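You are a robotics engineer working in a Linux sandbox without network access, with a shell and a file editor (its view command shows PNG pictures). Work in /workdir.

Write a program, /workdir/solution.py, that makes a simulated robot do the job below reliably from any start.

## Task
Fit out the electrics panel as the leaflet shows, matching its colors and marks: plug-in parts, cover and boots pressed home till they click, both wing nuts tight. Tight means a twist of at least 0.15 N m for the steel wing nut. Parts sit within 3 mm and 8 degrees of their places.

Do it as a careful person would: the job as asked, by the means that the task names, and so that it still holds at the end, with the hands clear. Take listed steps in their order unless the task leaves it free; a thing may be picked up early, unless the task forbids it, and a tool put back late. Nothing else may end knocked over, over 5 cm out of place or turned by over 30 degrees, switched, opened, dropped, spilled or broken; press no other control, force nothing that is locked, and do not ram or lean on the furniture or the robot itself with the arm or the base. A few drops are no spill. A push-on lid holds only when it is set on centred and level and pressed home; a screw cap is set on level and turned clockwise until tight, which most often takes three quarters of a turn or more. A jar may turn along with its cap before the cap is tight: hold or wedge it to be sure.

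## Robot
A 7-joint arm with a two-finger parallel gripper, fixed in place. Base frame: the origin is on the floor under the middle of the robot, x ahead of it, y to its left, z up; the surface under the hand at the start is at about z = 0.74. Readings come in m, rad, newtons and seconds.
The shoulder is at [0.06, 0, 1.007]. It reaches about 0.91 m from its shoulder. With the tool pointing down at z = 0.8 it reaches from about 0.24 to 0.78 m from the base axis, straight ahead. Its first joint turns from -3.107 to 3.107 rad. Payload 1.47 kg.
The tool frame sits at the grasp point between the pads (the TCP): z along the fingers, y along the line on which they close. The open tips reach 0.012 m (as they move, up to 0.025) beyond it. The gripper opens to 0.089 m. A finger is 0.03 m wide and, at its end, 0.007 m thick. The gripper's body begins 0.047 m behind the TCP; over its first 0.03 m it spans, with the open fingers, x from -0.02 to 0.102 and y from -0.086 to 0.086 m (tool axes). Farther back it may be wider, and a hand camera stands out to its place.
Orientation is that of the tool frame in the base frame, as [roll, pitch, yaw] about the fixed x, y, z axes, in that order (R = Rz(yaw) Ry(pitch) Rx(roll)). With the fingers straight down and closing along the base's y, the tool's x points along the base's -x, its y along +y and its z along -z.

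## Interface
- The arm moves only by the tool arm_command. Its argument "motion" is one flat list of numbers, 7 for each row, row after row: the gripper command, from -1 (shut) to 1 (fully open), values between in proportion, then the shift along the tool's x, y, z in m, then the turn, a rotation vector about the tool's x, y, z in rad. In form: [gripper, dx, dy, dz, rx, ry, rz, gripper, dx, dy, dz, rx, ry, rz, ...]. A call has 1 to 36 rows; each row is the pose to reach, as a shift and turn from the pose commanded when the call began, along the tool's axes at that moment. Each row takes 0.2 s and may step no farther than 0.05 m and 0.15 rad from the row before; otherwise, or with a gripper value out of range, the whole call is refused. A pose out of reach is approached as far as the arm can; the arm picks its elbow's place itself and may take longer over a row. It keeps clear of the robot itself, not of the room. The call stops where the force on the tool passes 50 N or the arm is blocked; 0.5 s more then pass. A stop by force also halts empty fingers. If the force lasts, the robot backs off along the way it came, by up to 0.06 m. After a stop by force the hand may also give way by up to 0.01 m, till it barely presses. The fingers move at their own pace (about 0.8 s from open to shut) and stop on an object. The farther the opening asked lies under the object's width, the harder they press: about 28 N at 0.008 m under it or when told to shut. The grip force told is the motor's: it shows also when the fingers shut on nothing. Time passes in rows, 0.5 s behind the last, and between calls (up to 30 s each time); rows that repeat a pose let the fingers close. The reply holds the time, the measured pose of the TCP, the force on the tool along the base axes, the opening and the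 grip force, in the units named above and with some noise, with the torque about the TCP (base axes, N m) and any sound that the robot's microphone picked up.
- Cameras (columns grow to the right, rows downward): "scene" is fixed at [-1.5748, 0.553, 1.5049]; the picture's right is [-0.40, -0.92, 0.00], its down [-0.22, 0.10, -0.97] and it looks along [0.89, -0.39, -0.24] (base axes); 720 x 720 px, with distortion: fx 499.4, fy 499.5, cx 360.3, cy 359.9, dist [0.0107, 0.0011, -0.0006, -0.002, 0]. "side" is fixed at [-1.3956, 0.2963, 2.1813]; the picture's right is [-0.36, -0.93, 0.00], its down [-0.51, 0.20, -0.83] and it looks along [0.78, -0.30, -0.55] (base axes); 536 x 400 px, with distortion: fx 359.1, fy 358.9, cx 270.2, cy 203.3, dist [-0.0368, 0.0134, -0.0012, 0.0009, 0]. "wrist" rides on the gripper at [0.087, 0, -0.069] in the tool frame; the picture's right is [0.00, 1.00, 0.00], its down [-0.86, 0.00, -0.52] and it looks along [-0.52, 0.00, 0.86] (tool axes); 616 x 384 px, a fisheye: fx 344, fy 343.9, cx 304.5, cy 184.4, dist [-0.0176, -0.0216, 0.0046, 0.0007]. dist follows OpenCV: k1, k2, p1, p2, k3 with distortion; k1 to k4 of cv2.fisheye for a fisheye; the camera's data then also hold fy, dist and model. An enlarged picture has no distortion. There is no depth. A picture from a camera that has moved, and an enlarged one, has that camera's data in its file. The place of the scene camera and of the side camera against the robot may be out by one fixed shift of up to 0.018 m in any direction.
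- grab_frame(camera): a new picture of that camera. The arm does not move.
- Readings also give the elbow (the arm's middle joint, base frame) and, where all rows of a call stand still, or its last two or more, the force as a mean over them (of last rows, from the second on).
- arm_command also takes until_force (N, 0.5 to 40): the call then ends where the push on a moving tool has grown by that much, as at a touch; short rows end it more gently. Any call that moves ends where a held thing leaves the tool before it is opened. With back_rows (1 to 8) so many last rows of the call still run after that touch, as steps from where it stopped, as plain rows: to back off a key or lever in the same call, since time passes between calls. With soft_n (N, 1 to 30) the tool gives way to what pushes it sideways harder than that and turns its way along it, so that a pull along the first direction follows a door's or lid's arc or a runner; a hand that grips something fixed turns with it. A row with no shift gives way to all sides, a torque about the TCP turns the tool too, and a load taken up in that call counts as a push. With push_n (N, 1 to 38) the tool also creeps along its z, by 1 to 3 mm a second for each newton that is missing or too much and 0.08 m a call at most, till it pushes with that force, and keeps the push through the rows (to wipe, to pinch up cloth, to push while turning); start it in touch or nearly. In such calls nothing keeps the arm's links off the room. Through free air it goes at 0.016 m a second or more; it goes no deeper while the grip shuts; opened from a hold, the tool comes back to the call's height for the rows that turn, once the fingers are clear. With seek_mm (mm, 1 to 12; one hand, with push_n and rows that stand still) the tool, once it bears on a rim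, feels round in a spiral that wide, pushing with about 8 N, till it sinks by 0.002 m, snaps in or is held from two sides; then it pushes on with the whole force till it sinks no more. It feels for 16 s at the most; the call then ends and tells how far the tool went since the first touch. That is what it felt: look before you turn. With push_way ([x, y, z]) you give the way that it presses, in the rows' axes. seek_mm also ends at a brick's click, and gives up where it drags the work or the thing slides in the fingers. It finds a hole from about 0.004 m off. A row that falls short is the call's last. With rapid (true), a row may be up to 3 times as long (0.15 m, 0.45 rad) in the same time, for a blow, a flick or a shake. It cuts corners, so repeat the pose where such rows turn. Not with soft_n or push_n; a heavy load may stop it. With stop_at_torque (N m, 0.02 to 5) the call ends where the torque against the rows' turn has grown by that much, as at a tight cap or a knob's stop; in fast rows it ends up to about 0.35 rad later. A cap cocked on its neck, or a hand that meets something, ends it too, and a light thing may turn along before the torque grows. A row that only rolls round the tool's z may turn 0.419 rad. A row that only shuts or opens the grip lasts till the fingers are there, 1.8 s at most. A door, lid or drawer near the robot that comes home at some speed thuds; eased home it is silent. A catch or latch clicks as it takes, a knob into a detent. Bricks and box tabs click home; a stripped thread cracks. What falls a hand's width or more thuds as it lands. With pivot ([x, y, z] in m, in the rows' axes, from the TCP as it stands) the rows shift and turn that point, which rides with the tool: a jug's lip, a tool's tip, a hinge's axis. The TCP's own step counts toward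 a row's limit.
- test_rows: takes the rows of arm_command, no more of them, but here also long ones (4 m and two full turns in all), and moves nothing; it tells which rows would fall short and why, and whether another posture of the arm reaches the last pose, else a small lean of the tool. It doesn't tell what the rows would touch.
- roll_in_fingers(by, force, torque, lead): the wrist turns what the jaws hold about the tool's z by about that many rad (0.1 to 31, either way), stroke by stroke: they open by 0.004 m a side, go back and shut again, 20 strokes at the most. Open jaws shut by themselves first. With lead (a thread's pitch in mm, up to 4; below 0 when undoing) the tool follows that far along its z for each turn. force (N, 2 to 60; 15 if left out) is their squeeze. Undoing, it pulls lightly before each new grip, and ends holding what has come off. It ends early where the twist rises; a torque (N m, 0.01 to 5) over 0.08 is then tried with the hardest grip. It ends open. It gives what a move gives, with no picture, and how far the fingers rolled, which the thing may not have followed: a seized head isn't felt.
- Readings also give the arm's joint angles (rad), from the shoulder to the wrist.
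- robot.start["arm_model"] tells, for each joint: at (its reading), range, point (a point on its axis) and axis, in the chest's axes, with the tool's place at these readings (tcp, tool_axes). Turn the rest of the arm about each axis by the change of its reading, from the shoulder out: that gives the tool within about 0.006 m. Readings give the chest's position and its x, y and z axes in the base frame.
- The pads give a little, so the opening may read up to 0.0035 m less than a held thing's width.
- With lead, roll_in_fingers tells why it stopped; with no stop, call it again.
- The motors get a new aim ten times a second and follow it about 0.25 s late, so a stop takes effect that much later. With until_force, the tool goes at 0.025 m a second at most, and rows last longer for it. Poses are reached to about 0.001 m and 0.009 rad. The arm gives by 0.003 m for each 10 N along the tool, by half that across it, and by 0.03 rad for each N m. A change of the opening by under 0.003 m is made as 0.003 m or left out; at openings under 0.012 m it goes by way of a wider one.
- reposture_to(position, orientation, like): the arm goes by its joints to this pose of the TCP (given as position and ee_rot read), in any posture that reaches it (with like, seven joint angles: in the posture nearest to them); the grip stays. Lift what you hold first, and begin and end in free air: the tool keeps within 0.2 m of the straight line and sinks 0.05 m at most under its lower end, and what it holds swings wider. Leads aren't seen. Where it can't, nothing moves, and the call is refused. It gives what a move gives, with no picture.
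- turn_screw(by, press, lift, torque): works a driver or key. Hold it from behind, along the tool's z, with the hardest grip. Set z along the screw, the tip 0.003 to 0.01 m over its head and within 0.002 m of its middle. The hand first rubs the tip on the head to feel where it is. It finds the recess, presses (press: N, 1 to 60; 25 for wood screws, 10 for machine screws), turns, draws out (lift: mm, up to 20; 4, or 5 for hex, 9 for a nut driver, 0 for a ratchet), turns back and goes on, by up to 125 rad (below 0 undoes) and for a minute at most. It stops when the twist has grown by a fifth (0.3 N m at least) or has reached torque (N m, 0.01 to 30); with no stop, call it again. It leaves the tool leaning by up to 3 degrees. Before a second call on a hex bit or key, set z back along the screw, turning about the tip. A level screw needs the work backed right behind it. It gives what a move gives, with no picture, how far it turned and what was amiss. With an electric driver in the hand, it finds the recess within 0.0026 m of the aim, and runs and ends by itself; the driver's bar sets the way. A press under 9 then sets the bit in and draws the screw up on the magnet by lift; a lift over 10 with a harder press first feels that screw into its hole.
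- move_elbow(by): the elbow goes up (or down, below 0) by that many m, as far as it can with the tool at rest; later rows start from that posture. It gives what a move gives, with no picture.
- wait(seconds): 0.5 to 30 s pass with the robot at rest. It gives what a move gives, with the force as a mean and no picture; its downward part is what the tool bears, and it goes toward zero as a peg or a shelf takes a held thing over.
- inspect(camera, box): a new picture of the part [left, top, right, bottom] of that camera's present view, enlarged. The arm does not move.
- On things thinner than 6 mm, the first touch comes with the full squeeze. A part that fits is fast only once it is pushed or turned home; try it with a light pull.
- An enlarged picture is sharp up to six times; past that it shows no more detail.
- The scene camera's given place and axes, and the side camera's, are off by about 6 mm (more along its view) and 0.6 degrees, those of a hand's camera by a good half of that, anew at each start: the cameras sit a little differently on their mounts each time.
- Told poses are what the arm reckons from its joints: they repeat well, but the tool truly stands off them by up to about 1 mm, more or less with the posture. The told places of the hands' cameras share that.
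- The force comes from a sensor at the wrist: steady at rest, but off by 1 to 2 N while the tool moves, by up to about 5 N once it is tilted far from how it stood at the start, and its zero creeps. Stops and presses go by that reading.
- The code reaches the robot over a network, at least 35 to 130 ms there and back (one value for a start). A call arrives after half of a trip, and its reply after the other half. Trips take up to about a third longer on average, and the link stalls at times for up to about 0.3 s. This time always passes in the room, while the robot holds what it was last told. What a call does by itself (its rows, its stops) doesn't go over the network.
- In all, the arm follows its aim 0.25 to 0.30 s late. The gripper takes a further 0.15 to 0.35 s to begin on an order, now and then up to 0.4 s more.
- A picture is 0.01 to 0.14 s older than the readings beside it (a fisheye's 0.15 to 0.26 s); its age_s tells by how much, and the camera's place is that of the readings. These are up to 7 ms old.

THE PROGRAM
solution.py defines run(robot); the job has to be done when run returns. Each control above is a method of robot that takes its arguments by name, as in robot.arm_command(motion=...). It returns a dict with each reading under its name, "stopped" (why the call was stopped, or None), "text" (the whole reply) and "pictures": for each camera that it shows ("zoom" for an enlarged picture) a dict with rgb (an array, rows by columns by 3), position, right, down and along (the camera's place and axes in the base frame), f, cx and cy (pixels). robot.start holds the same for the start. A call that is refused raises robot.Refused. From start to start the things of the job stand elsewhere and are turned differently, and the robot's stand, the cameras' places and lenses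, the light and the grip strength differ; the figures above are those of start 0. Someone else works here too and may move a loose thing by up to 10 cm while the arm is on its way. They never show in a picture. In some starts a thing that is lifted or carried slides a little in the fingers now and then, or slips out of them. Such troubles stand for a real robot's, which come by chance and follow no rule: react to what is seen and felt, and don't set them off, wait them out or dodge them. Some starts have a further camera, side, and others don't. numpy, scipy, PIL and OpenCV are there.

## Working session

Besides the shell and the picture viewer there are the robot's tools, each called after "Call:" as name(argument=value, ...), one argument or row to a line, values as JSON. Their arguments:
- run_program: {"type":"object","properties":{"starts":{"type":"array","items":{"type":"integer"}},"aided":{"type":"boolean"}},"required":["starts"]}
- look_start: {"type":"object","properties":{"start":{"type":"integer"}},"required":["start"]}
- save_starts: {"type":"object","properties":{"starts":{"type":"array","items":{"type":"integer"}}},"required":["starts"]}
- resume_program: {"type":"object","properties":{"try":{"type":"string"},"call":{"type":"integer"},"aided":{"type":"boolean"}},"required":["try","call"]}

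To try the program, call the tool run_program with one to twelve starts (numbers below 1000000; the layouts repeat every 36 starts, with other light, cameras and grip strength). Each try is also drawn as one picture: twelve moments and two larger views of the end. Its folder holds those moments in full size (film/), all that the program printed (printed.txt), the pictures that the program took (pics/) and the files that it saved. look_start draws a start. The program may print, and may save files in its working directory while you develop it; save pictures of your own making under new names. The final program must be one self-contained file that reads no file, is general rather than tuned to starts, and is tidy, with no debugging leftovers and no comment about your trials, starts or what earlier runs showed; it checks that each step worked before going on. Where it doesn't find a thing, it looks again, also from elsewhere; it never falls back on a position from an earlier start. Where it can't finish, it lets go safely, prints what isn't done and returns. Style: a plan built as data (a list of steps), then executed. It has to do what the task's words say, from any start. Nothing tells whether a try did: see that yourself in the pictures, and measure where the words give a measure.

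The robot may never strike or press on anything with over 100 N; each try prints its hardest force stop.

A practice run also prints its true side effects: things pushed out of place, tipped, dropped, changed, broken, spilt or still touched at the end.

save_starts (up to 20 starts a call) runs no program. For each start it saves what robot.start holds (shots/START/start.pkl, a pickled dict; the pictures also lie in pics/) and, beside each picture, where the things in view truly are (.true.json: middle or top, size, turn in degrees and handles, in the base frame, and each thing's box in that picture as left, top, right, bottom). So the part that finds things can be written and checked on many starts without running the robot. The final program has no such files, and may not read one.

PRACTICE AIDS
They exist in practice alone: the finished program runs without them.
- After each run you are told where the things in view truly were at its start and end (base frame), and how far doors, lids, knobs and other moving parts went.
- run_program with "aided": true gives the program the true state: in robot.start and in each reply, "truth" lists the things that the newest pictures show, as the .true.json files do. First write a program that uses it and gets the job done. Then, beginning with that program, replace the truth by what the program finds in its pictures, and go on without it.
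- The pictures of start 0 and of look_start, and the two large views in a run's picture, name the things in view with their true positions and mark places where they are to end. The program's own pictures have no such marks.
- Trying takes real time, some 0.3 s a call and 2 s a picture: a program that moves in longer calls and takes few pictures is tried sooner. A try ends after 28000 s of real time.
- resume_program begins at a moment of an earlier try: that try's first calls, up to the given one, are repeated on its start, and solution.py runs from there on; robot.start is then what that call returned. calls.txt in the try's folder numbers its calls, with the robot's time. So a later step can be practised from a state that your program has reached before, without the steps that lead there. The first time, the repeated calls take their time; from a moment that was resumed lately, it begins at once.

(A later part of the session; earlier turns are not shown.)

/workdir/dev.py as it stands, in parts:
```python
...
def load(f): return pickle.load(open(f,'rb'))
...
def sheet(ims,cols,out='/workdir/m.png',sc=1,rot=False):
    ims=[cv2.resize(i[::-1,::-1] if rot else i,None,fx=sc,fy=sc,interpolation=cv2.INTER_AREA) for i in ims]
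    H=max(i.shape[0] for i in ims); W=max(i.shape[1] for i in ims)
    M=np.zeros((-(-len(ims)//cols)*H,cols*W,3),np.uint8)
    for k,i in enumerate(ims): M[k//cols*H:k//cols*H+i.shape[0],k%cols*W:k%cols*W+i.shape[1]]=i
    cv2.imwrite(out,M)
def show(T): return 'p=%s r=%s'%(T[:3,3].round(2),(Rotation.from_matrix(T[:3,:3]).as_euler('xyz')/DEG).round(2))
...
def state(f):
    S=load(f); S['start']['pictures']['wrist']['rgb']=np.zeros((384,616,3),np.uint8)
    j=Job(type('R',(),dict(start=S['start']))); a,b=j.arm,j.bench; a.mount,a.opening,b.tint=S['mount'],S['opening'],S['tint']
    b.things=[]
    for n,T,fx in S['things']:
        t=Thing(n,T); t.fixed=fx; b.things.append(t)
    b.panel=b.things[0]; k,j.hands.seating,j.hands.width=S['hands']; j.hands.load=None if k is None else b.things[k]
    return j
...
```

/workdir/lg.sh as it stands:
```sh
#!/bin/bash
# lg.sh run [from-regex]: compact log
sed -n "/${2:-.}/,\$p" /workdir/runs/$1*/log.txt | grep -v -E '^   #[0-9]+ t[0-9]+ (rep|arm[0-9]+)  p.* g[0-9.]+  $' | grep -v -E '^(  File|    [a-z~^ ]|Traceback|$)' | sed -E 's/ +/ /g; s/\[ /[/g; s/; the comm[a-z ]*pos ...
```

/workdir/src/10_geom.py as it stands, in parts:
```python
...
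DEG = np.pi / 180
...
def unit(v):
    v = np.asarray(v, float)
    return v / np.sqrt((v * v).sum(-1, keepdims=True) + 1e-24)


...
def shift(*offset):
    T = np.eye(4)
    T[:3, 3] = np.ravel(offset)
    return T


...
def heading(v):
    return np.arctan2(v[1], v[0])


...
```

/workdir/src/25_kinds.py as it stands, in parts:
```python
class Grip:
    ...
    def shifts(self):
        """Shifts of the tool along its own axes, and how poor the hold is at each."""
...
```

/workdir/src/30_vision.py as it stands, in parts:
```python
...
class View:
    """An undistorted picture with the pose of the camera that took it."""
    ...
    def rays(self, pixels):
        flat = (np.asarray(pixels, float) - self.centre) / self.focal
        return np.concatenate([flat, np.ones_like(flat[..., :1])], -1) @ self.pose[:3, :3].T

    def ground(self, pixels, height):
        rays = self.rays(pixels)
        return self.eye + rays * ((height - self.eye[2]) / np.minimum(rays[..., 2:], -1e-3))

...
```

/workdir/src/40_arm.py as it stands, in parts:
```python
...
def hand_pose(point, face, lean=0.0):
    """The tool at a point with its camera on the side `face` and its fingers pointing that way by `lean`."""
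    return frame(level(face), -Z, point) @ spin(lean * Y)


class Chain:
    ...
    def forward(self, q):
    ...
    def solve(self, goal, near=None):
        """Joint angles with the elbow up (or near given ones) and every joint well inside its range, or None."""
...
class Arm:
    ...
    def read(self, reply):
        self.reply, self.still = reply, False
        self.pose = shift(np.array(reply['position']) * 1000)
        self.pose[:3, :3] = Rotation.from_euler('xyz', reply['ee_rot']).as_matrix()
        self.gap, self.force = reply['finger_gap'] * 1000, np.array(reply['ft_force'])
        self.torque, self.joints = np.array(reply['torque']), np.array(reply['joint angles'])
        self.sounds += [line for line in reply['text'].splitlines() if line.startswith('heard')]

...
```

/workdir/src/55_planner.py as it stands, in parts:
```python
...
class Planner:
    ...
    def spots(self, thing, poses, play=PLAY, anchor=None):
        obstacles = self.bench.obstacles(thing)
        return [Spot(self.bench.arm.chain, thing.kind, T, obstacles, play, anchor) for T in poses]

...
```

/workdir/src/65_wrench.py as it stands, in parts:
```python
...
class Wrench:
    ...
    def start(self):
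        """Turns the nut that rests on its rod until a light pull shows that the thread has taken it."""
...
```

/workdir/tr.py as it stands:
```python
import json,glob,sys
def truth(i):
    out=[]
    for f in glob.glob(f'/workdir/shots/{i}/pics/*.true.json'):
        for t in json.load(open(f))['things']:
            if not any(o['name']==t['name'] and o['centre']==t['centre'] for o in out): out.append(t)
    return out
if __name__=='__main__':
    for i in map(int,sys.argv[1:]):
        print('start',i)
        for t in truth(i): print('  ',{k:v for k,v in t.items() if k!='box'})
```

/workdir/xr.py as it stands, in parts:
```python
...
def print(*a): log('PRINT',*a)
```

```bash
cd /workdir; ./lg.sh 043_start0 . 170 | grep -v REFUSED | grep -v '^ #' | sed -n '1,150p'
```

```text
=== snapshot 52 prepared t 126 real 678
examine(ignition unit) -> 0.49 p[-54.7 -302.4 8.5] r[-1.4 -1.3 41.1] TRUE[-1.3 -0.5 0.2] tilt0 cpu0.5
next_move(ignition unit) -> move 0.1 w50 -> L0 p[58. -59. 29.] r[0. 0. 0.] cpu0.2
take(ignition unit) -> None pick L2d cpu0.2
bring() -> p[58.1 -59.4 26.1] r[-0. -0. -0.] in-hand change p[1.5 0.1 4.3] r[0. 1.1 0. ] kept 0.08 slid 0.23 TRUE[0.8 -0.7 0.3] tilt0 cpu1.1
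lower() -> 2.46 cpu0.0
press(ignition unit) -> True cpu0.1
=== snapshot 90 after step 0 ignition unit t 218 real 760
examine(relay) -> 0.73 p[-147.7 -94.4 14.3] r[-89.8 0.1 -176.7] TRUE[-0.2 -0.3 0.7] tilt90 cpu0.7
next_move(relay) -> move 2.8 w28 -> L60u p[-6. 11. 30.] r[0. 0. 0.] cpu0.1
take(relay) -> None pick L30d cpu0.2
bring() -> p[-6.8 10.3 26. ] r[-0. 0. -0.1] in-hand change p[0.2 0.2 0.2] r[0. 0. 0.1] kept 0.58 slid 0.53 TRUE[-0.6 -0.1 0.9] tilt1 cpu1.1
lower() -> 6.97 cpu0.0
press(relay) -> True cpu0.1
=== snapshot 134 after step 1 relay t 286 real 833
examine(relay) -> 0.75 p[-70.3 -439.6 13.9] r[-90.3 0. -115.6] TRUE[0.5 0.4 0.8] tilt90 cpu0.7
next_move(relay) -> move 2.7 w28 -> L70u p[-6. -34. 30.] r[0. 0. 0.] cpu0.0
take(relay) -> None pick L20d cpu0.2
bring() -> p[-6.9 -34.4 26. ] r[-0. 0. -0.] in-hand change p[0. 0. 0.] r[0. 0. 0.] kept 0.48 slid 0.46 TRUE[-0.4 -0.5 -0.1] tilt0 cpu1.2
lower() -> 7.46 cpu0.0
press(relay) -> True cpu0.1
=== snapshot 180 after step 2 relay t 360 real 911
examine(relay) -> 0.76 p[81.8 -286.7 13.6] r[-90. 0.2 -108.7] TRUE[-0.6 1. 0.7] tilt90 cpu0.7
next_move(relay) -> move 0.5 w28 -> L0 p[52.1 -55.8 60.1] r[-90. -0. -120.] cpu0.6
take(relay) -> None pick L0 cpu0.2
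bring() -> p[52.1 -56.9 60.1] r[-90. -0.1 -120.2] in-hand change p[0.1 -0.2 0.1] r[-0. -0. -0.1] kept 0.68 slid 0.69 TRUE[-1.5 -0.1 0.7] tilt90 cpu1.1
lower() -> -0.05 cpu0.0
examine(relay) -> 0.71 p[52.2 -57.1 60.2] r[-90.1 -0. -120.1] TRUE[-1.4 0.1 0.4] tilt90 cpu0.7
next_move(relay) -> move 2.7 w28 -> L70u p[-6. -79. 30.] r[0. 0. 0.] cpu0.0
take(relay) -> None pick L20d cpu0.3
bring() -> p[-6.6 -79.4 26. ] r[-0. 0. -0.] in-hand change p[0.3 0.3 0.3] r[0.1 -0. 0.2] kept 0.60 slid 0.60 TRUE[-0.6 0.1 0. ] tilt1 cpu1.3
lower() -> 7.85 cpu0.0
press(relay) -> True cpu0.1
=== snapshot 249 after step 3 relay t 470 real 1022
examine(flasher) -> 0.69 p[-82.3 -215. 13.2] r[-91.1 0.5 92.8] TRUE[0.1 -0.3 2.8] tilt91 cpu1.1
next_move(flasher) -> move 2.3 w30 -> L70u p[-6. -124. 30.] r[0. 0. 0.] cpu0.1
take(flasher) -> None pick L21d cpu0.3
bring() -> p[-6.4 -124.3 26. ] r[0. 0. 0.1] in-hand change p[0. -0.1 0. ] r[-0. -0. -0.1] kept 0.53 slid 0.62 TRUE[1.6 -1.2 4.6] tilt2 cpu1.3
lower() -> 7.39 cpu0.0
press(flasher) -> True cpu0.1
=== snapshot 295 after step 4 flasher t 545 real 1094
examine(rack) -> 0.71 p[-149.1 -288.5 0.2] r[0. 0.1 -0.3] TRUE[-0.7 -0.1 0.7] tilt0 cpu0.4
examine(green fuse) -> 0.65 p[31.8 -346.3 2.1] r[86.5 0.5 -4.3] TRUE[-0.6 0.8 1.2] tilt90 cpu0.5
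next_move(green fuse) -> move 1.4 w19 -> L0 p[-67.2 -109.3 28.5] r[90. 0. -45.] cpu0.5
take(green fuse) -> None pick L3d cpu0.2
bring() -> p[-67. -110.7 28.6] r[90. -0. -45.] in-hand change p[-0.1 0.2 -0.1] r[0. 0. 0.] kept 0.53 slid 0.52 TRUE[-1.2 -0.3 0.4] tilt94 cpu1.1
lower() -> 1.15 cpu0.0
examine(green fuse) -> 0.62 p[-67.3 -110.1 29.4] r[89.1 -0.1 -44.8] TRUE[-0.1 0.5 0.4] tilt90 cpu0.4
next_move(green fuse) -> move 2.8 w19 -> L70u p[-149.3 -333.5 15.2] r[-0. -0.1 179.7] cpu0.1
take(green fuse) -> None pick L19d cpu0.2
bring() -> p[-149.8 -333.1 15.2] r[-0. -0.1 179.7] in-hand change p[-0.2 0. -0.2] r[-0. 0. -0.] kept 0.41 slid 0.42 TRUE[-0.9 0.9 -3. ] tilt1 cpu0.6
lower() -> 2.32 cpu0.0
examine(green fuse) -> 0.40 p[-149.8 -334.5 15.3] r[6.6 -1.8 178.6] TRUE[-1.3 0.7 -0.2] tilt0 cpu0.4
examine(green fuse) -> 0.33 p[-149.7 -333.4 27.7] r[178.8 0.7 -1. ] TRUE[-0.7 0.3 -6.9] tilt0 cpu0.5
examine(green fuse) -> 0.33 p[-149.4 -333.5 27.8] r[178.6 1. -0.3] TRUE[-1.1 0.2 -7. ] tilt0 cpu0.5
search(green fuse) -> False cpu4.1
examine(green fuse) -> 0.34 p[-149.9 -333.5 27.7] r[179.1 0.4 -0.7] TRUE[-0.7 0.5 -6.9] tilt0 cpu0.5
examine(green fuse) -> 0.10 p[-87.1 -10.1 16.3] r[97.4 -86.7 -37.5] cpu0.5
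examine(green fuse) -> 0.19 p[-78.8 -53. 36.5] r[-177.9 -0. 89.7] cpu0.5
PRINT trying again: the green fuse is nowhere to be seen
recover() -> None cpu0.0
examine(rack) -> 0.68 p[-149.7 -288.9 0.2] r[0.1 0.1 -0.3] cpu0.4
examine(green fuse) -> 0.43 p[-149.9 -334.4 15.2] r[5.8 -0.6 179.1] TRUE[-1.2 0.9 -0.1] tilt0 cpu0.5
next_move(green fuse) -> move 1.0 w5 -> L0 p[-62. -12. 26.] r[0. 0. 180.] cpu0.0
take(green fuse) -> None pick L6 R5 cpu0.3
bring() -> p[-62.2 -13.4 26. ] r[0. -0. 179.9] in-hand change p[0. 0. 0.] r[0. 0. 0.] kept 0.41 slid 0.42 TRUE[-1.1 -0.2 -0.2] tilt1 cpu0.6
lower() -> 6.68 cpu0.0
=== snapshot 464 after step 5 green fuse t 819 real 1360
examine(rack) -> 0.73 p[-149.6 -288.6 0.2] r[0. 0.1 -0.4] TRUE[-0.4 0.3 0.7] tilt0 cpu0.4
examine(red fuse) -> 0.62 p[-207.5 -61.6 5.4] r[86.8 0.3 -105. ] TRUE[0.1 -2.7 -1.3] tilt90 cpu0.4
next_move(red fuse) -> move 1.0 w19 -> L10d p[-67.2 -109.3 28.5] r[90. 0. -45.] cpu0.4
take(red fuse) -> None pick L7d cpu0.2
bring() -> p[-67.1 -110. 28.5] r[90. 0. -44.9] in-hand change p[1.5 0.2 1.8] r[0. -3.3 0. ] kept 0.25 slid 0.55 TRUE[-0.3 1.3 0.7] tilt93 cpu1.2
lower() -> 0.71 cpu0.0
examine(red fuse) -> 0.67 p[-66.5 -108.2 28.9] r[91. 0.5 -44.6] TRUE[-0.4 -0.4 1. ] tilt90 cpu0.4
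next_move(red fuse) -> move 3.0 w19 -> L70u p[-149.6 -303.6 15.2] r[-0. -0.1 179.6] cpu0.2
take(red fuse) -> None pick L21d cpu0.2
bring() -> p[-150.1 -302.9 15.2] r[-0. -0.1 179.6] in-hand change p[0.2 0.1 0.3] r[-0. 0. -0.] kept 0.35 slid 0.37 TRUE[0.8 -0.4 1.1] tilt1 cpu0.6
lower() -> -0.82 cpu0.0
examine(red fuse) -> 0.53 p[-149.2 -304.3 15.3] r[1.9 -0.7 178.9] TRUE[-1.6 0.1 -0.2] tilt0 cpu0.4
next_move(red fuse) -> move 0.9 w5 -> L0 p[-62. -31. 26.] r[0. 0. 180.] cpu0.0
take(red fuse) -> None pick L2 cpu0.2
bring() -> p[-62.2 -32.4 26. ] r[0. -0. 179.9] in-hand change p[0. 0. 0.] r[0. 0. 0.] kept 0.35 slid 0.37 TRUE[-1.2 -0.1 -0.2] tilt1 cpu0.6
lower() -> 6.46 cpu0.0
=== snapshot 549 after step 6 red fuse t 955 real 1508
examine(rack) -> 0.67 p[-149.4 -288.5 0.2] r[0. 0.1 -0.6] TRUE[-0.4 0.1 0.7] tilt0 cpu0.4
examine(yellow fuse) -> 0.63 p[173.1 -319. 2.1] r[90.9 0.3 -18.1] TRUE[-0.3 -0.7 1.1] tilt90 cpu0.5
next_move TROUBLE there is no way to grip the yellow fuse
PRINT trying again: there is no way to grip the yellow fuse
recover() -> None cpu0.0
examine TROUBLE the camera cannot get there
PRINT trying again: the camera cannot get there
recover() -> None cpu0.0
examine TROUBLE the camera cannot get there
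PRINT trying again: the camera cannot get there
recover() -> None cpu0.0
examine TROUBLE the camera cannot get there
PRINT trying again: the camera cannot get there
recover() -> None cpu0.0
STEP FAILED 7 yellow fuse it went wrong 4 times
PRINT FAILED 7 yellow fuse
=== snapshot 565 after step 7 yellow fuse t 997 real 1557
examine TROUBLE the camera cannot get there
PRINT trying again: the camera cannot get there
recover() -> None cpu0.0
examine(rack) -> 0.70 p[-149.5 -288.5 0.2] r[0. 0.1 -0.4] TRUE[-0.3 0.1 0.7] tilt0 cpu0.4
examine(beige fuse) -> 0.85 p[178.8 -373.7 3.2] r[90.5 -1.6 9.9] TRUE[-0.8 -0.7 -0.1] tilt90 cpu0.5
next_move TROUBLE there is no way to grip the beige fuse
PRINT trying again: there is no way to grip the beige fuse
recover() -> None cpu0.0
examine(rack) -> 0.72 p[-149.3 -288.7 0.2] r[0. 0.1 -0.4] TRUE[-0.6 0.2 0.7] tilt0 cpu0.4
examine(beige fuse) -> 0.84 p[178.9 -373.6 4. ] r[90. -4.1 9.7] TRUE[-0.8 -0.9 -0.9] tilt90 cpu0.6
next_move(beige fuse) -> move 2.5 w19 -> L20u p[-67.2 -109.3 28.5] r[90. 0. -45.] cpu0.7
take(beige fuse) -> None pick L20u R-4 cpu0.2
bring() -> p[-67.6 -110.5 28.5] r[90. 0. -45.] in-hand change p[0.1 0.2 0.1] r[-0. -0. -0.] kept 0.45 slid 0.45 TRUE[-0.1 1.7 -0.6] tilt90 cpu1.2
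lower() -> 2.47 cpu0.0
examine(beige fuse) -> 0.69 p[-66.2 -109.2 28.9] r[91.5 0.3 -44.6] TRUE[-0.3 0.1 1. ] tilt90 cpu0.4
next_move(beige fuse) -> move 3.0 w19 -> L70u p[-149.8 -363.7 15.2] r[-0. -0.1 179.6] cpu0.1
take(beige fuse) -> None pick L21d cpu0.2
bring() -> p[-150.2 -362.6 15.2] r[-0. -0.1 179.6] in-hand change p[0.4 -0. 0.4] r[-0. 0. 0.] kept 0.38 slid 0.34 TRUE[0.6 -1. 1.2] tilt2 cpu0.6
lower() -> -1.57 cpu0.0
examine(beige fuse) -> 0.44 p[-150.3 -364. 15.2] r[0.8 0.1 179.6] TRUE[-0.9 0.4 -0.1] tilt0 cpu0.4
next_move(beige fuse) -> move 0.6 w5 -> L0 p[-62. -69. 26.] r[0. 0. 180.] cpu0.0
take(beige fuse) -> None pick L1 cpu0.2
bring() -> p[-62.2 -70.4 26.1] r[0. -0. 180.] in-hand change p[0. 0. 0.] r[0. 0. 0.] kept 0.38 slid 0.34 TRUE[-0.7 -0.3 0.3] tilt1 cpu0.6
lower() -> 6.01 cpu0.0
=== snapshot 665 after step 8 beige fuse t 1163 real 1732
examine(rack) -> 0.71 p[-150.1 -290.2 0.2] r[0. 0.1 -0.4] TRUE[-1.1 0.8 0.7] tilt0 cpu0.4
examine(blue fuse) -> 0.61 p[-149.7 70.3 3.1] r[88.7 -1.5 34.4] TRUE[-0.4 -0. 1. ] tilt90 cpu0.4
next_move(blue fuse) -> move 1.4 w19 -> L0 p[-67.2 -109.3 28.5] r[90. 0. -45.] cpu0.4
take(blue fuse) -> None pick L2u cpu0.2
bring() -> p[-67.3 -110. 28.5] r[90. -0. -44.9] in-hand change p[0.5 -0. 1.4] r[0. -0.9 -0. ] kept 0.29 slid 0.62 TRUE[-0.8 1. 0.3] tilt90 cpu1.1
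lower() -> 0.67 cpu0.0
examine(blue fuse) -> 0.64 p[-67.7 -109.1 28.9] r[91.3 0.4 -44.8] TRUE[-0.1 -0. 1. ] tilt90 cpu0.4
next_move(blue fuse) -> move 2.9 w19 -> L70u p[-150.6 -365.2 15.2] r[-0. -0.1 179.6] cpu0.2
take(blue fuse) -> None pick L21d cpu0.2
bring() -> p[-150.7 -364.1 15.2] r[-0. -0.1 179.6] in-hand change p[0.4 0. 0.4] r[-0. -0. 0.] kept 0.47 slid 0.43 TRUE[0.5 -1.1 1. ] tilt1 cpu0.6
lower() -> -1.21 cpu0.0
examine(blue fuse) -> 0.54 p[-151. -366.9 15.2] r[5. -0.7 179.2] TRUE[-1.3 0.7 -0.1] tilt0 cpu0.4
next_move(blue fuse) -> move 1.1 w5 -> L0 p[-62. -88. 26.] r[0. 0. 180.] cpu0.0
take(blue fuse) -> None pick L5 R4 cpu0.2
bring() -> p[-62.3 -89.5 26.1] r[0. -0. 180.] in-hand change p[0. 0. 0.] r[0. 0. 0.] kept 0.47 slid 0.43 TRUE[-1.9 -0.5 0. ] tilt1 cpu0.7
lower() -> 5.92 cpu0.0
=== snapshot 752 after step 9 blue fuse t 1298 real 1887
examine(rack) -> 0.70 p[-150.4 -291.7 0.3] r[0. 0.1 -0.6] TRUE[0. 0.1 0.7] tilt0 cpu0.4
examine(white fuse) -> 0.61 p[65.7 -413. 4. ] r[92.5 0. 133.2] TRUE[-1. 0.3 -0.6] tilt90 cpu0.5
next_move(white fuse) -> move 1.1 w19 -> L0 p[-67.2 -109.3 28.5] r[90. 0. -45.] cpu0.4
take(white fuse) -> None pick L2u cpu0.2
bring() -> p[-67.1 -110.7 28.6] r[90. -0. -44.9] in-hand change p[0.5 0.1 0.4] r[-0. 0. 0.] kept 0.29 slid 0.34 TRUE[-0.6 -1. -1.1] tilt88 cpu1.2
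lower() -> 1.37 cpu0.0
```

```bash
cd /workdir; grep -A14 -E '^# (27|30|31|34|40) ' runs/043_start9/text.txt | grep -E '^#|joint|position|elbow' | cut -c1-200; sed -n '10,22p' runs/043_start9/log.txt | cut -c1-70; grep -n -i refus runs/043_start9/calls.txt | head -5;  python3 - <<'E'
exec(open('/workdir/dev.py').read())
j=state('/workdir/runs/043_start9/state54.pkl'); c=j.arm.chain
print(c.limits.T); print(c.points); print(c.axes); print(c.zero)
E
```

```text
# 30 t: 43.1
position: [0.2619, -0.2505, 1.1733]
joint angles: [-0.89, -0.735, -0.047, 2.169, 0.068, 1.384, -0.307]
elbow: [-0.0413, 0.121, 1.2598]
chest position: [-0.0, -0.0001, 1.007]
# 31 t: 45.5
position: [0.2442, -0.2204, 1.1657]
joint angles: [-1.091, -0.672, -0.049, 2.105, 0.311, 1.642, -1.368]
elbow: [-0.008, 0.124, 1.2691]
chest position: [0.0001, 0.0, 1.007]
# 34 t: 49.9
position: [0.4951, -0.1849, 1.1663]
joint angles: [-0.415, -0.267, 0.005, 1.862, 0.021, 1.201, -0.059]
elbow: [0.036, 0.011, 1.3032]
chest position: [0.0001, 0.0, 1.007]
# 37 t: 52.6
position: [0.4923, 0.0133, 1.1655]
# 40 t: 55.5
position: [0.2421, 0.0116, 1.1646]
joint angles: [0.068, -1.208, 0.003, 2.361, -0.007, 1.639, 0.023]
elbow: [-0.1948, -0.0172, 1.16]
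chest position: [0.0001, 0.0, 1.007]
# 43 t: 58.7
position: [0.2551, 0.1991, 1.1632]
   #26 t38 rep  p[-151.7 -394.9  425.2] F[ 0.1  0.  -0.1] M[-0.01  0.0
   REFUSED reposture_to it found no way there; nothing moved
   #29 t42 rep  p[-148.4 -285.1  436.6] F[-0.1 -0.3  0.2] M[ 0.05 -0.0
   REFUSED reposture_to it found no way there; nothing moved
   REFUSED reposture_to it found no way there; nothing moved
   REFUSED reposture_to it found no way there; nothing moved
   REFUSED reposture_to it found no way there; nothing moved
   #30 t43 rep  p[-157.2 -267.7  432.7] F[-0.4 -0.4  0.1] M[ 0.05 -0.0
   REFUSED reposture_to it found no way there; nothing moved
   REFUSED reposture_to it found no way there; nothing moved
   REFUSED reposture_to it found no way there; nothing moved
   REFUSED reposture_to it found no way there; nothing moved
   #31 t46 rep  p[-175.  -237.6  425.3] F[-0.1  0.   0.3] M[ 0.01  0.0
[[-3.05 -2.02 -3.05 -0.05 -3.05 -1.66 -3.05]
 [ 3.05  2.06  3.05  3.16  3.05  3.11  3.05]]
[[  60.1     0.02 1007.  ]
 [  60.1     0.02 1007.  ]
 [  33.08 -193.79 1225.1 ]
 [  79.17 -178.17 1244.7 ]
 [ 385.81  -18.25 1305.6 ]
 [ 385.81  -18.25 1305.6 ]
 [ 448.39   24.98 1208.6 ]]
[[ 0.    0.    1.  ]
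 [-0.99  0.14  0.  ]
 [-0.09 -0.66  0.74]
 [-0.47  0.69  0.55]
 [ 0.82  0.57 -0.01]
 [-0.57  0.82 -0.  ]
 [ 0.   -0.   -1.  ]]
[ 1.43 -0.73 -0.98  2.05 -0.59  1.56 -2.54]
```

```bash
cd /workdir; python3 - <<'E'
exec(open('/workdir/dev.py').read())
ims=[]
for s in (9,0,23,16,3,5):
    im=cv2.imread(glob.glob(f'shots/{s}/pics/*scene.png')[0]); ims.append(im[200:620,160:720])
sheet(ims,3)
E
```

```text
(no output)
```

View /workdir/m.png

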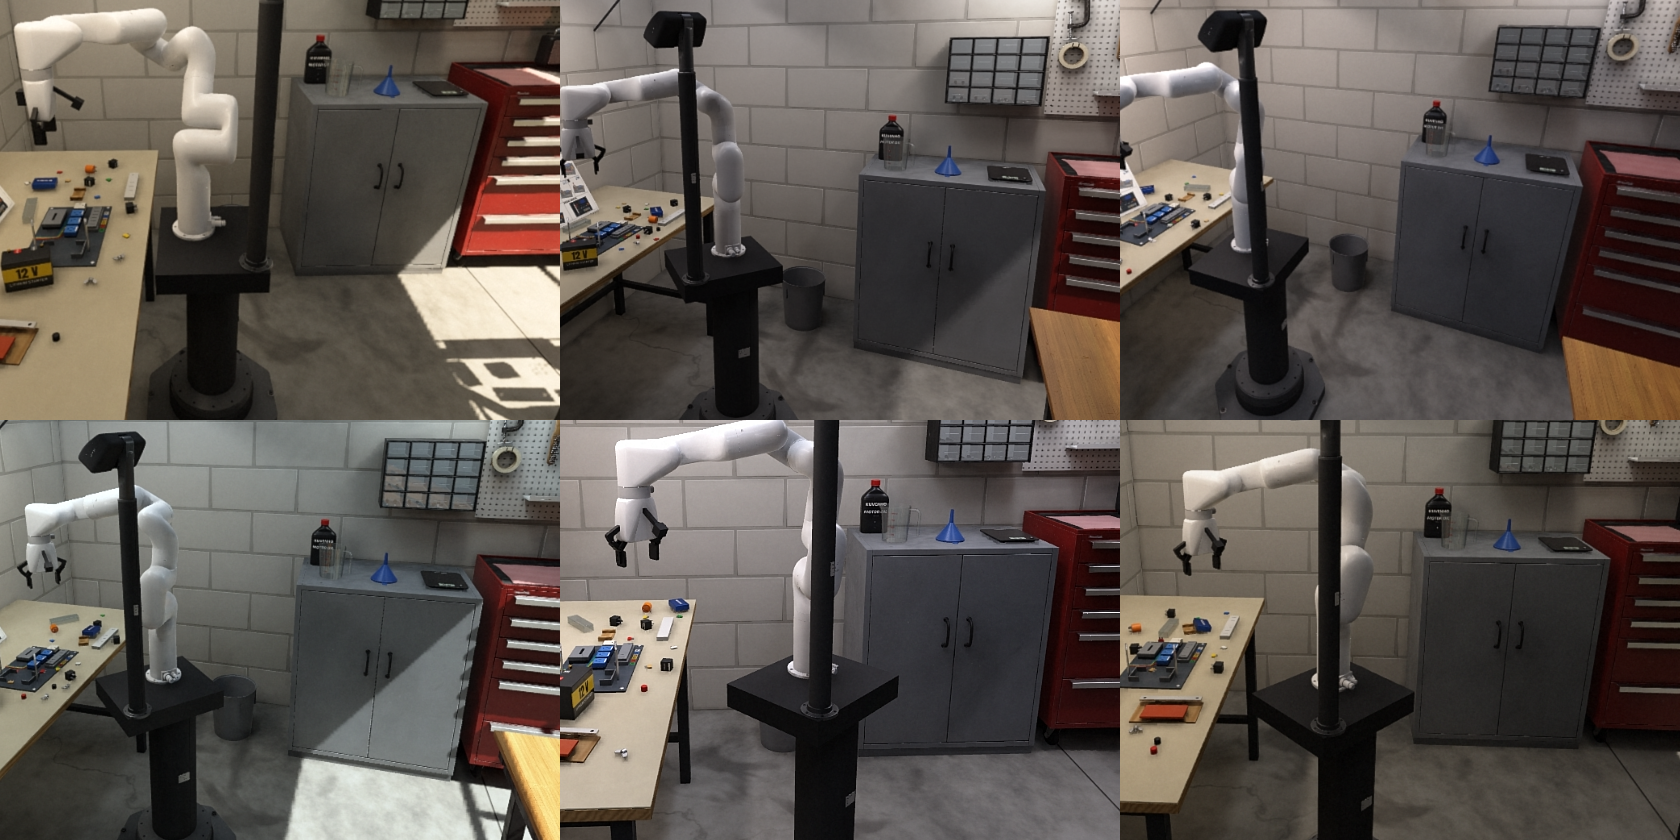

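```bash
cd /workdir; python3 - <<'E'
exec(open('/workdir/dev.py').read())
R=[]
for s,px in ((9,(255,264)),(0,(698-560,278)),(23,(1258-1120,280)),(16,(137,717-420)),(3,(820-560,713-420)),(5,(1329-1120,722-420))):
    P=load(f'shots/{s}/start.pkl')['pictures']['scene']; v=View(P); p=np.array(px)+(160,200)
    print(s,v.ground(p,740.)); R.append((v.eye,unit(v.rays(p))))
A=sum(np.eye(3)-np.outer(d,d) for e,d in R); print(np.linalg.solve(A,sum((np.eye(3)-np.outer(d,d))@e for e,d in R)))
j=state('/workdir/runs/043_start9/state54.pkl'); c=j.arm.chain
for q in ([-0.89, -0.735, -0.047, 2.169, 0.068, 1.384, -0.307],[-1.091, -0.672, -0.049, 2.105, 0.311, 1.642, -1.368],[0.068, -1.208, 0.003, 2.361, -0.007, 1.639, 0.023]):
    print(c.forward(np.array(q))[1][2:4].ravel())
E
```

```text
9 [-108.17  164.88  740.  ]
0 [-120.88  139.63  740.  ]
23 [-94.   205.87 740.  ]
16 [-175.98  186.49  740.  ]
3 [-74.96 134.7  740.  ]
5 [-67.73 142.03 740.  ]
[-94.11 155.01 728.58]
[ -63.64  152.66 1224.37  -41.08  120.9  1259.52]
[ -24.17  161.81 1236.31   -7.52  124.25 1268.94]
[-213.21  -18.7  1110.99 -194.64  -17.28 1160.04]
```

```bash
cd /workdir; python3 - <<'E'
exec(open('/workdir/dev.py').read())
from tr import truth
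j=state('/workdir/runs/043_start9/state54.pkl'); c=j.arm.chain
for r in (200,230,260,300,340):
  print(r,end=': ')
  for z,lean in ((750,0),(800,0),(900,0),(1000,0),(750,20),(750,-20),(780,60),(780,-30)):
    q=c.solve(hand_pose((r,0,z),0,lean*DEG)); print(None if q is None else q[[1,3,5]].round(2),end=' ')
  print()
P=[(np.hypot(t['centre'][0]-.06,t['centre'][1]),s,t['name'],t['centre']) for s in range(36) for t in truth(s)]
P.sort(); print(*P[:14],sep='\n'); print(*P[-24:],sep='\n'); print([len(truth(s)) for s in range(36)])
for r in (700,750,780,800,830,860,900):
  print(r,end=': ')
  for lean in (0,10,20,30,40,50,60):
    q=c.solve(hand_pose((r+60,0,750),0,lean*DEG));q2=c.solve(hand_pose((r+60,0,800),0,lean*DEG)); print(None if q is None else q[[1,3,5]].round(2),q2 is not None,end=' ')
  print()
E
```

```text
200: None None None [-1.3   2.77  1.67] None None None [-0.26  2.94  0.99] 
230: None None [-1.22  3.04  1.32] [-1.17  2.74  1.57] None [-0.19  2.99  0.69] None [-0.16  2.84  0.98] 
260: None None [-1.02  2.98  1.18] [-1.03  2.7   1.47] None [-0.1   2.89  0.7 ] None [-0.06  2.74  0.99] 
300: None [-0.48  3.04  0.58] [-0.79  2.88  1.05] [-0.86  2.63  1.37] None [0.01 2.76 0.72] None [0.05 2.6  1.02] 
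340: [-0.07  2.92  0.29] [-0.3   2.91  0.53] [-0.6   2.78  0.96] [-0.69  2.54  1.29] None [0.12 2.62 0.76] None [0.16 2.46 1.05] 
(np.float64(0.19662146373170963), 9, 'yellow fuse', [0.254, 0.032, 0.743])
(np.float64(0.2229102958591191), 9, 'relay', [0.255, -0.108, 0.754])
(np.float64(0.23580500418778222), 1, 'yellow fuse', [0.29, -0.052, 0.743])
(np.float64(0.2392530041608673), 1, 'steel wing nut', [0.299, 0.011, 0.746])
(np.float64(0.24724481794367298), 35, 'red terminal boot', [0.307, 0.011, 0.747])
(np.float64(0.2477357463104588), 9, 'steel wing nut', [0.263, 0.142, 0.746])
(np.float64(0.24791329129354883), 35, 'yellow fuse', [0.291, -0.09, 0.743])
(np.float64(0.25012197024651794), 29, 'relay', [0.304, -0.055, 0.754])
(np.float64(0.2616963889701193), 31, 'white fuse', [0.314, -0.063, 0.743])
(np.float64(0.2629087294100369), 31, 'small battery', [0.32, 0.039, 0.786])
(np.float64(0.26666270830395467), 23, 'beige fuse', [0.315, -0.078, 0.743])
(np.float64(0.26800186566514794), 22, 'blue fuse', [0.268, -0.169, 0.743])
(np.float64(0.2697424697744128), 23, 'relay', [0.329, -0.02, 0.754])
(np.float64(0.2796140196771257), 6, 'red fuse', [0.338, -0.03, 0.743])
(np.float64(0.7543613192628583), 0, 'battery pad', [0.141, 0.75, 0.758])
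(np.float64(0.7547184905645282), 24, 'relay', [0.7, 0.4, 0.754])
(np.float64(0.7549648998463439), 12, 'hold-down bar', [0.176, 0.746, 0.758])
(np.float64(0.7572278388965901), 10, 'relay', [0.773, 0.255, 0.754])
(np.float64(0.7573031097255577), 23, 'blue fuse', [0.682, -0.432, 0.743])
(np.float64(0.7630419385590808), 26, 'steel wing nut', [0.272, 0.733, 0.746])
(np.float64(0.7638965898601721), 25, 'black terminal boot', [0.587, 0.553, 0.747])
(np.float64(0.7691059744924622), 28, 'relay', [0.82, -0.118, 0.754])
(np.float64(0.7692886324390866), 18, 'relay', [0.753, 0.334, 0.754])
(np.float64(0.76947059722903), 34, 'relay', [0.739, 0.362, 0.754])
(np.float64(0.776533965773552), 5, 'flasher', [0.791, 0.262, 0.755])
(np.float64(0.7765391168511733), 21, 'relay', [0.747, 0.362, 0.754])
(np.float64(0.7774348847331203), 12, 'fuse cover', [0.723, 0.406, 0.752])
(np.float64(0.7818062419807097), 11, 'fuse cover', [0.746, 0.375, 0.752])
(np.float64(0.7841230770740012), 10, 'red terminal boot', [0.253, 0.76, 0.747])
(np.float64(0.7865119198079582), 5, 'relay', [0.84, 0.101, 0.754])
(np.float64(0.7868239955669883), 14, 'battery pad', [0.024, 0.786, 0.758])
(np.float64(0.7870025412919579), 32, 'ignition unit', [0.847, 0.002, 0.754])
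(np.float64(0.8040758670672812), 27, 'ignition unit', [0.767, 0.383, 0.754])
(np.float64(0.8061811210888035), 12, 'battery pad', [0.142, 0.802, 0.758])
(np.float64(0.8082233602167163), 30, 'fuse cover', [0.841, 0.208, 0.752])
(np.float64(0.8107064820266334), 3, 'steel wing nut', [0.506, 0.677, 0.746])
(np.float64(0.8189731375326055), 28, 'relay', [0.871, 0.114, 0.754])
(np.float64(0.839621938731951), 11, 'relay', [0.854, 0.273, 0.754])
[16, 16, 16, 16, 16, 16, 16, 16, 16, 16, 16, 16, 14, 16, 16, 16, 16, 16, 16, 16, 16, 16, 16, 16, 16, 16, 16, 16, 16, 16, 14, 16, 16, 16, 16, 16]
700: [1.11 0.96 1.08] True [0.94 1.31 0.71] True [0.86 1.54 0.39] True [0.84 1.7  0.08] True [ 0.86  1.8  -0.22] True [ 0.92  1.85 -0.5 ] True [ 1.02  1.83 -0.76] True 
750: None False [1.19 0.85 0.93] True [1.04 1.21 0.54] True [0.98 1.42 0.22] True [ 0.98  1.55 -0.09] True [ 1.03  1.61 -0.37] True [ 1.12  1.6  -0.62] True 
780: None False None False [1.19 0.93 0.67] True [1.09 1.21 0.32] True [1.07 1.37 0.01] True [ 1.11  1.44 -0.28] True [ 1.19  1.43 -0.53] True 
800: None False None False [1.37 0.59 0.83] True [1.18 1.04 0.4 ] True [1.14 1.23 0.08] True [ 1.17  1.31 -0.21] True [ 1.25  1.31 -0.46] True 
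830: None False None False None False [1.41 0.59 0.61] True [1.28 0.96 0.21] True [ 1.28  1.08 -0.09] True [ 1.35  1.08 -0.34] True 
860: None False None False None False None False None True [1.48 0.7  0.09] True [ 1.53  0.73 -0.17] True 
900: None False None False None False None False None False None False None False 
```

```bash
cd /workdir
cat > t29.py <<'E'
exec(open('dev.py').read())
def why(f,name):
    j=state(f); b,p=j.bench,j.planner
    for t in b.things:
        if t.name!=name or t.pose is None: continue
        print(name,show(t.pose),'r',np.hypot(t.pose[0,3]-60,t.pose[1,3]).round(),'hdg',(heading(t.pose[:3,3]-(60,0,0))/DEG).round())
        s,=p.spots(t,[t.pose])
        for i,g in enumerate(s.grips):
            if s.effort[i]==np.inf or not len(g.shifts[0]): continue
            c=s.tightness(i)+g.shifts[1]; T=t.pose@g.base
            o=c.argmin(); G=T@shift(g.shifts[0][o])
            if c[o]<np.inf or abs(g.turn)<0.4: print('  w%.0f turn %4.0f eff %.1f tight %.1f'%(g.width,g.turn/DEG,s.effort[i],c[o]),'cam',(heading(T[:3,0])/DEG).round(),j.arm.chain.solve(G) is not None,s.reaches(i,o),end=';')
        print()
why('runs/043_start0/state565.pkl','yellow fuse'); why('runs/043_start0/state1012.pkl','bar'); why('runs/043_start9/state1289.pkl','yellow fuse');why('runs/043_start9/state2206.pkl','wing nut');why('runs/043_start9/state2118.pkl','bar')
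E
python3 t29.py
```

```text
yellow fuse p=[738.99 311.25 741.98] r=[90.89  0.16 26.6 ] r 747.0 hdg 25.0
  w19 turn -100 eff 0.0 tight 1.5 cam 117.0 False False;  w19 turn  -90 eff 0.0 tight 1.0 cam 117.0 False False;  w19 turn  -80 eff 0.0 tight 1.6 cam 117.0 False False;  w19 turn  -20 eff 1.7 tight inf cam 116.0 False False;  w19 turn   80 eff 0.0 tight 1.6 cam -63.0 False False;  w19 turn   90 eff 0.0 tight 1.0 cam -63.0 False False;  w19 turn  100 eff 0.0 tight 1.5 cam -63.0 False False;  w19 turn  -20 eff 1.7 tight inf cam 27.0 False False;  w19 turn  -10 eff 1.5 tight inf cam 27.0 False False;  w19 turn    0 eff 1.5 tight 0.8 cam 27.0 False False;  w19 turn   10 eff 1.5 tight inf cam 26.0 True True;  w19 turn   20 eff 1.6 tight inf cam 26.0 True True;  w19 turn  -20 eff 1.7 tight inf cam -154.0 False False;  w19 turn  -10 eff 1.5 tight inf cam -154.0 False False;  w19 turn    0 eff 1.5 tight 0.8 cam -153.0 False False;  w19 turn   10 eff 1.5 tight inf cam -153.0 False False;  w19 turn   20 eff 1.6 tight inf cam -153.0 False False;
bar p=[197.02 714.54 752.56] r=[ 0.   0.  56.1] r 728.0 hdg 79.0
  w18 turn  -20 eff 0.2 tight inf cam 56.0 False False;  w18 turn  -10 eff 0.0 tight inf cam 56.0 False False;  w18 turn    0 eff 0.0 tight 1.0 cam 56.0 False False;  w18 turn   10 eff 0.0 tight inf cam 56.0 True True;  w18 turn   20 eff 0.1 tight inf cam 56.0 True True;  w18 turn  -20 eff 0.2 tight inf cam -124.0 True True;  w18 turn  -10 eff 0.0 tight inf cam -124.0 True True;  w18 turn    0 eff 0.0 tight 1.0 cam -124.0 False False;  w18 turn   10 eff 0.0 tight inf cam -124.0 False False;  w18 turn   20 eff 0.1 tight inf cam -124.0 False False;
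yellow fuse p=[251.15  28.63 742.42] r=[ 90.89  -0.39 140.27] r 193.0 hdg 9.0
  w19 turn -100 eff 0.0 tight 1.5 cam -130.0 False False;  w19 turn  -90 eff 0.0 tight 1.0 cam -130.0 False False;  w19 turn  -80 eff 0.0 tight 1.6 cam -130.0 False False;  w19 turn  -20 eff 1.7 tight inf cam -129.0 False False;  w19 turn   80 eff 0.0 tight 1.6 cam 50.0 False False;  w19 turn   90 eff 0.0 tight 1.0 cam 50.0 False False;  w19 turn  100 eff 0.0 tight 1.5 cam 50.0 False False;  w19 turn  -20 eff 1.7 tight inf cam 141.0 False False;  w19 turn  -10 eff 1.5 tight inf cam 140.0 False False;  w19 turn    0 eff 1.5 tight 0.8 cam 140.0 False False;  w19 turn   10 eff 1.5 tight inf cam 140.0 False False;  w19 turn   20 eff 1.6 tight inf cam 140.0 True True;  w19 turn  -20 eff 1.7 tight inf cam -40.0 True True;  w19 turn  -10 eff 1.5 tight inf cam -40.0 False False;  w19 turn    0 eff 1.5 tight 0.8 cam -40.0 False False;  w19 turn   10 eff 1.5 tight inf cam -40.0 False False;  w19 turn   20 eff 1.6 tight inf cam -39.0 False False;
wing nut p=[323.1  232.09 742.16] r=[  82.1     5.07 -176.95] r 351.0 hdg 41.0
  w34 turn  -20 eff 1.4 tight inf cam -96.0 False False;  w34 turn  -10 eff 1.8 tight inf cam -102.0 False False;  w17 turn  -20 eff 2.1 tight inf cam -180.0 True True;  w17 turn  -10 eff 1.8 tight inf cam -178.0 True True;  w17 turn    0 eff 1.7 tight inf cam -177.0 True True;  w17 turn   10 eff 1.7 tight inf cam -176.0 False False;  w17 turn   20 eff 1.8 tight inf cam -174.0 False False;  w17 turn  -20 eff 1.8 tight inf cam 6.0 True True;  w17 turn  -10 eff 1.7 tight inf cam 4.0 True True;  w17 turn    0 eff 1.7 tight inf cam 3.0 True True;  w17 turn   10 eff 1.8 tight inf cam 2.0 True True;  w17 turn   20 eff 1.9 tight inf cam 0.0 True True;
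wing nut p=[259.09 146.81 744.24] r=[89.74  2.45 35.14] r 247.0 hdg 36.0
  w34 turn  -90 eff 0.0 tight 0.7 cam 125.0 True True;  w34 turn  -20 eff 1.6 tight inf cam 119.0 False False;  w34 turn   90 eff 0.0 tight 0.7 cam -55.0 True True;  w17 turn  -20 eff 1.8 tight inf cam 35.0 True True;  w17 turn  -10 eff 1.6 tight inf cam 35.0 True True;  w17 turn    0 eff 1.5 tight 0.2 cam 35.0 True True;  w17 turn   10 eff 1.5 tight 1.0 cam 35.0 False False;  w17 turn   20 eff 1.6 tight inf cam 35.0 False False;  w17 turn  -20 eff 1.6 tight inf cam -145.0 False False;  w17 turn  -10 eff 1.5 tight 1.0 cam -145.0 False False;  w17 turn    0 eff 1.5 tight 0.2 cam -145.0 False False;  w17 turn   10 eff 1.6 tight inf cam -145.0 False False;  w17 turn   20 eff 1.7 tight inf cam -145.0 False False;
bar p=[495.59 384.66 730.14] r=[  0.    -0.   172.69] r 581.0 hdg 41.0
  w18 turn  -20 eff 0.2 tight inf cam 173.0 True True;  w18 turn  -10 eff 0.0 tight inf cam 173.0 True True;  w18 turn    0 eff 0.0 tight inf cam 173.0 True True;  w18 turn   10 eff 0.0 tight inf cam 173.0 True True;  w18 turn   20 eff 0.1 tight inf cam 173.0 True True;  w18 turn  -20 eff 0.2 tight inf cam -7.0 True True;  w18 turn  -10 eff 0.0 tight inf cam -7.0 True True;  w18 turn    0 eff 0.0 tight inf cam -7.0 True True;  w18 turn   10 eff 0.0 tight inf cam -7.0 True True;  w18 turn   20 eff 0.1 tight inf cam -7.0 True True;
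```

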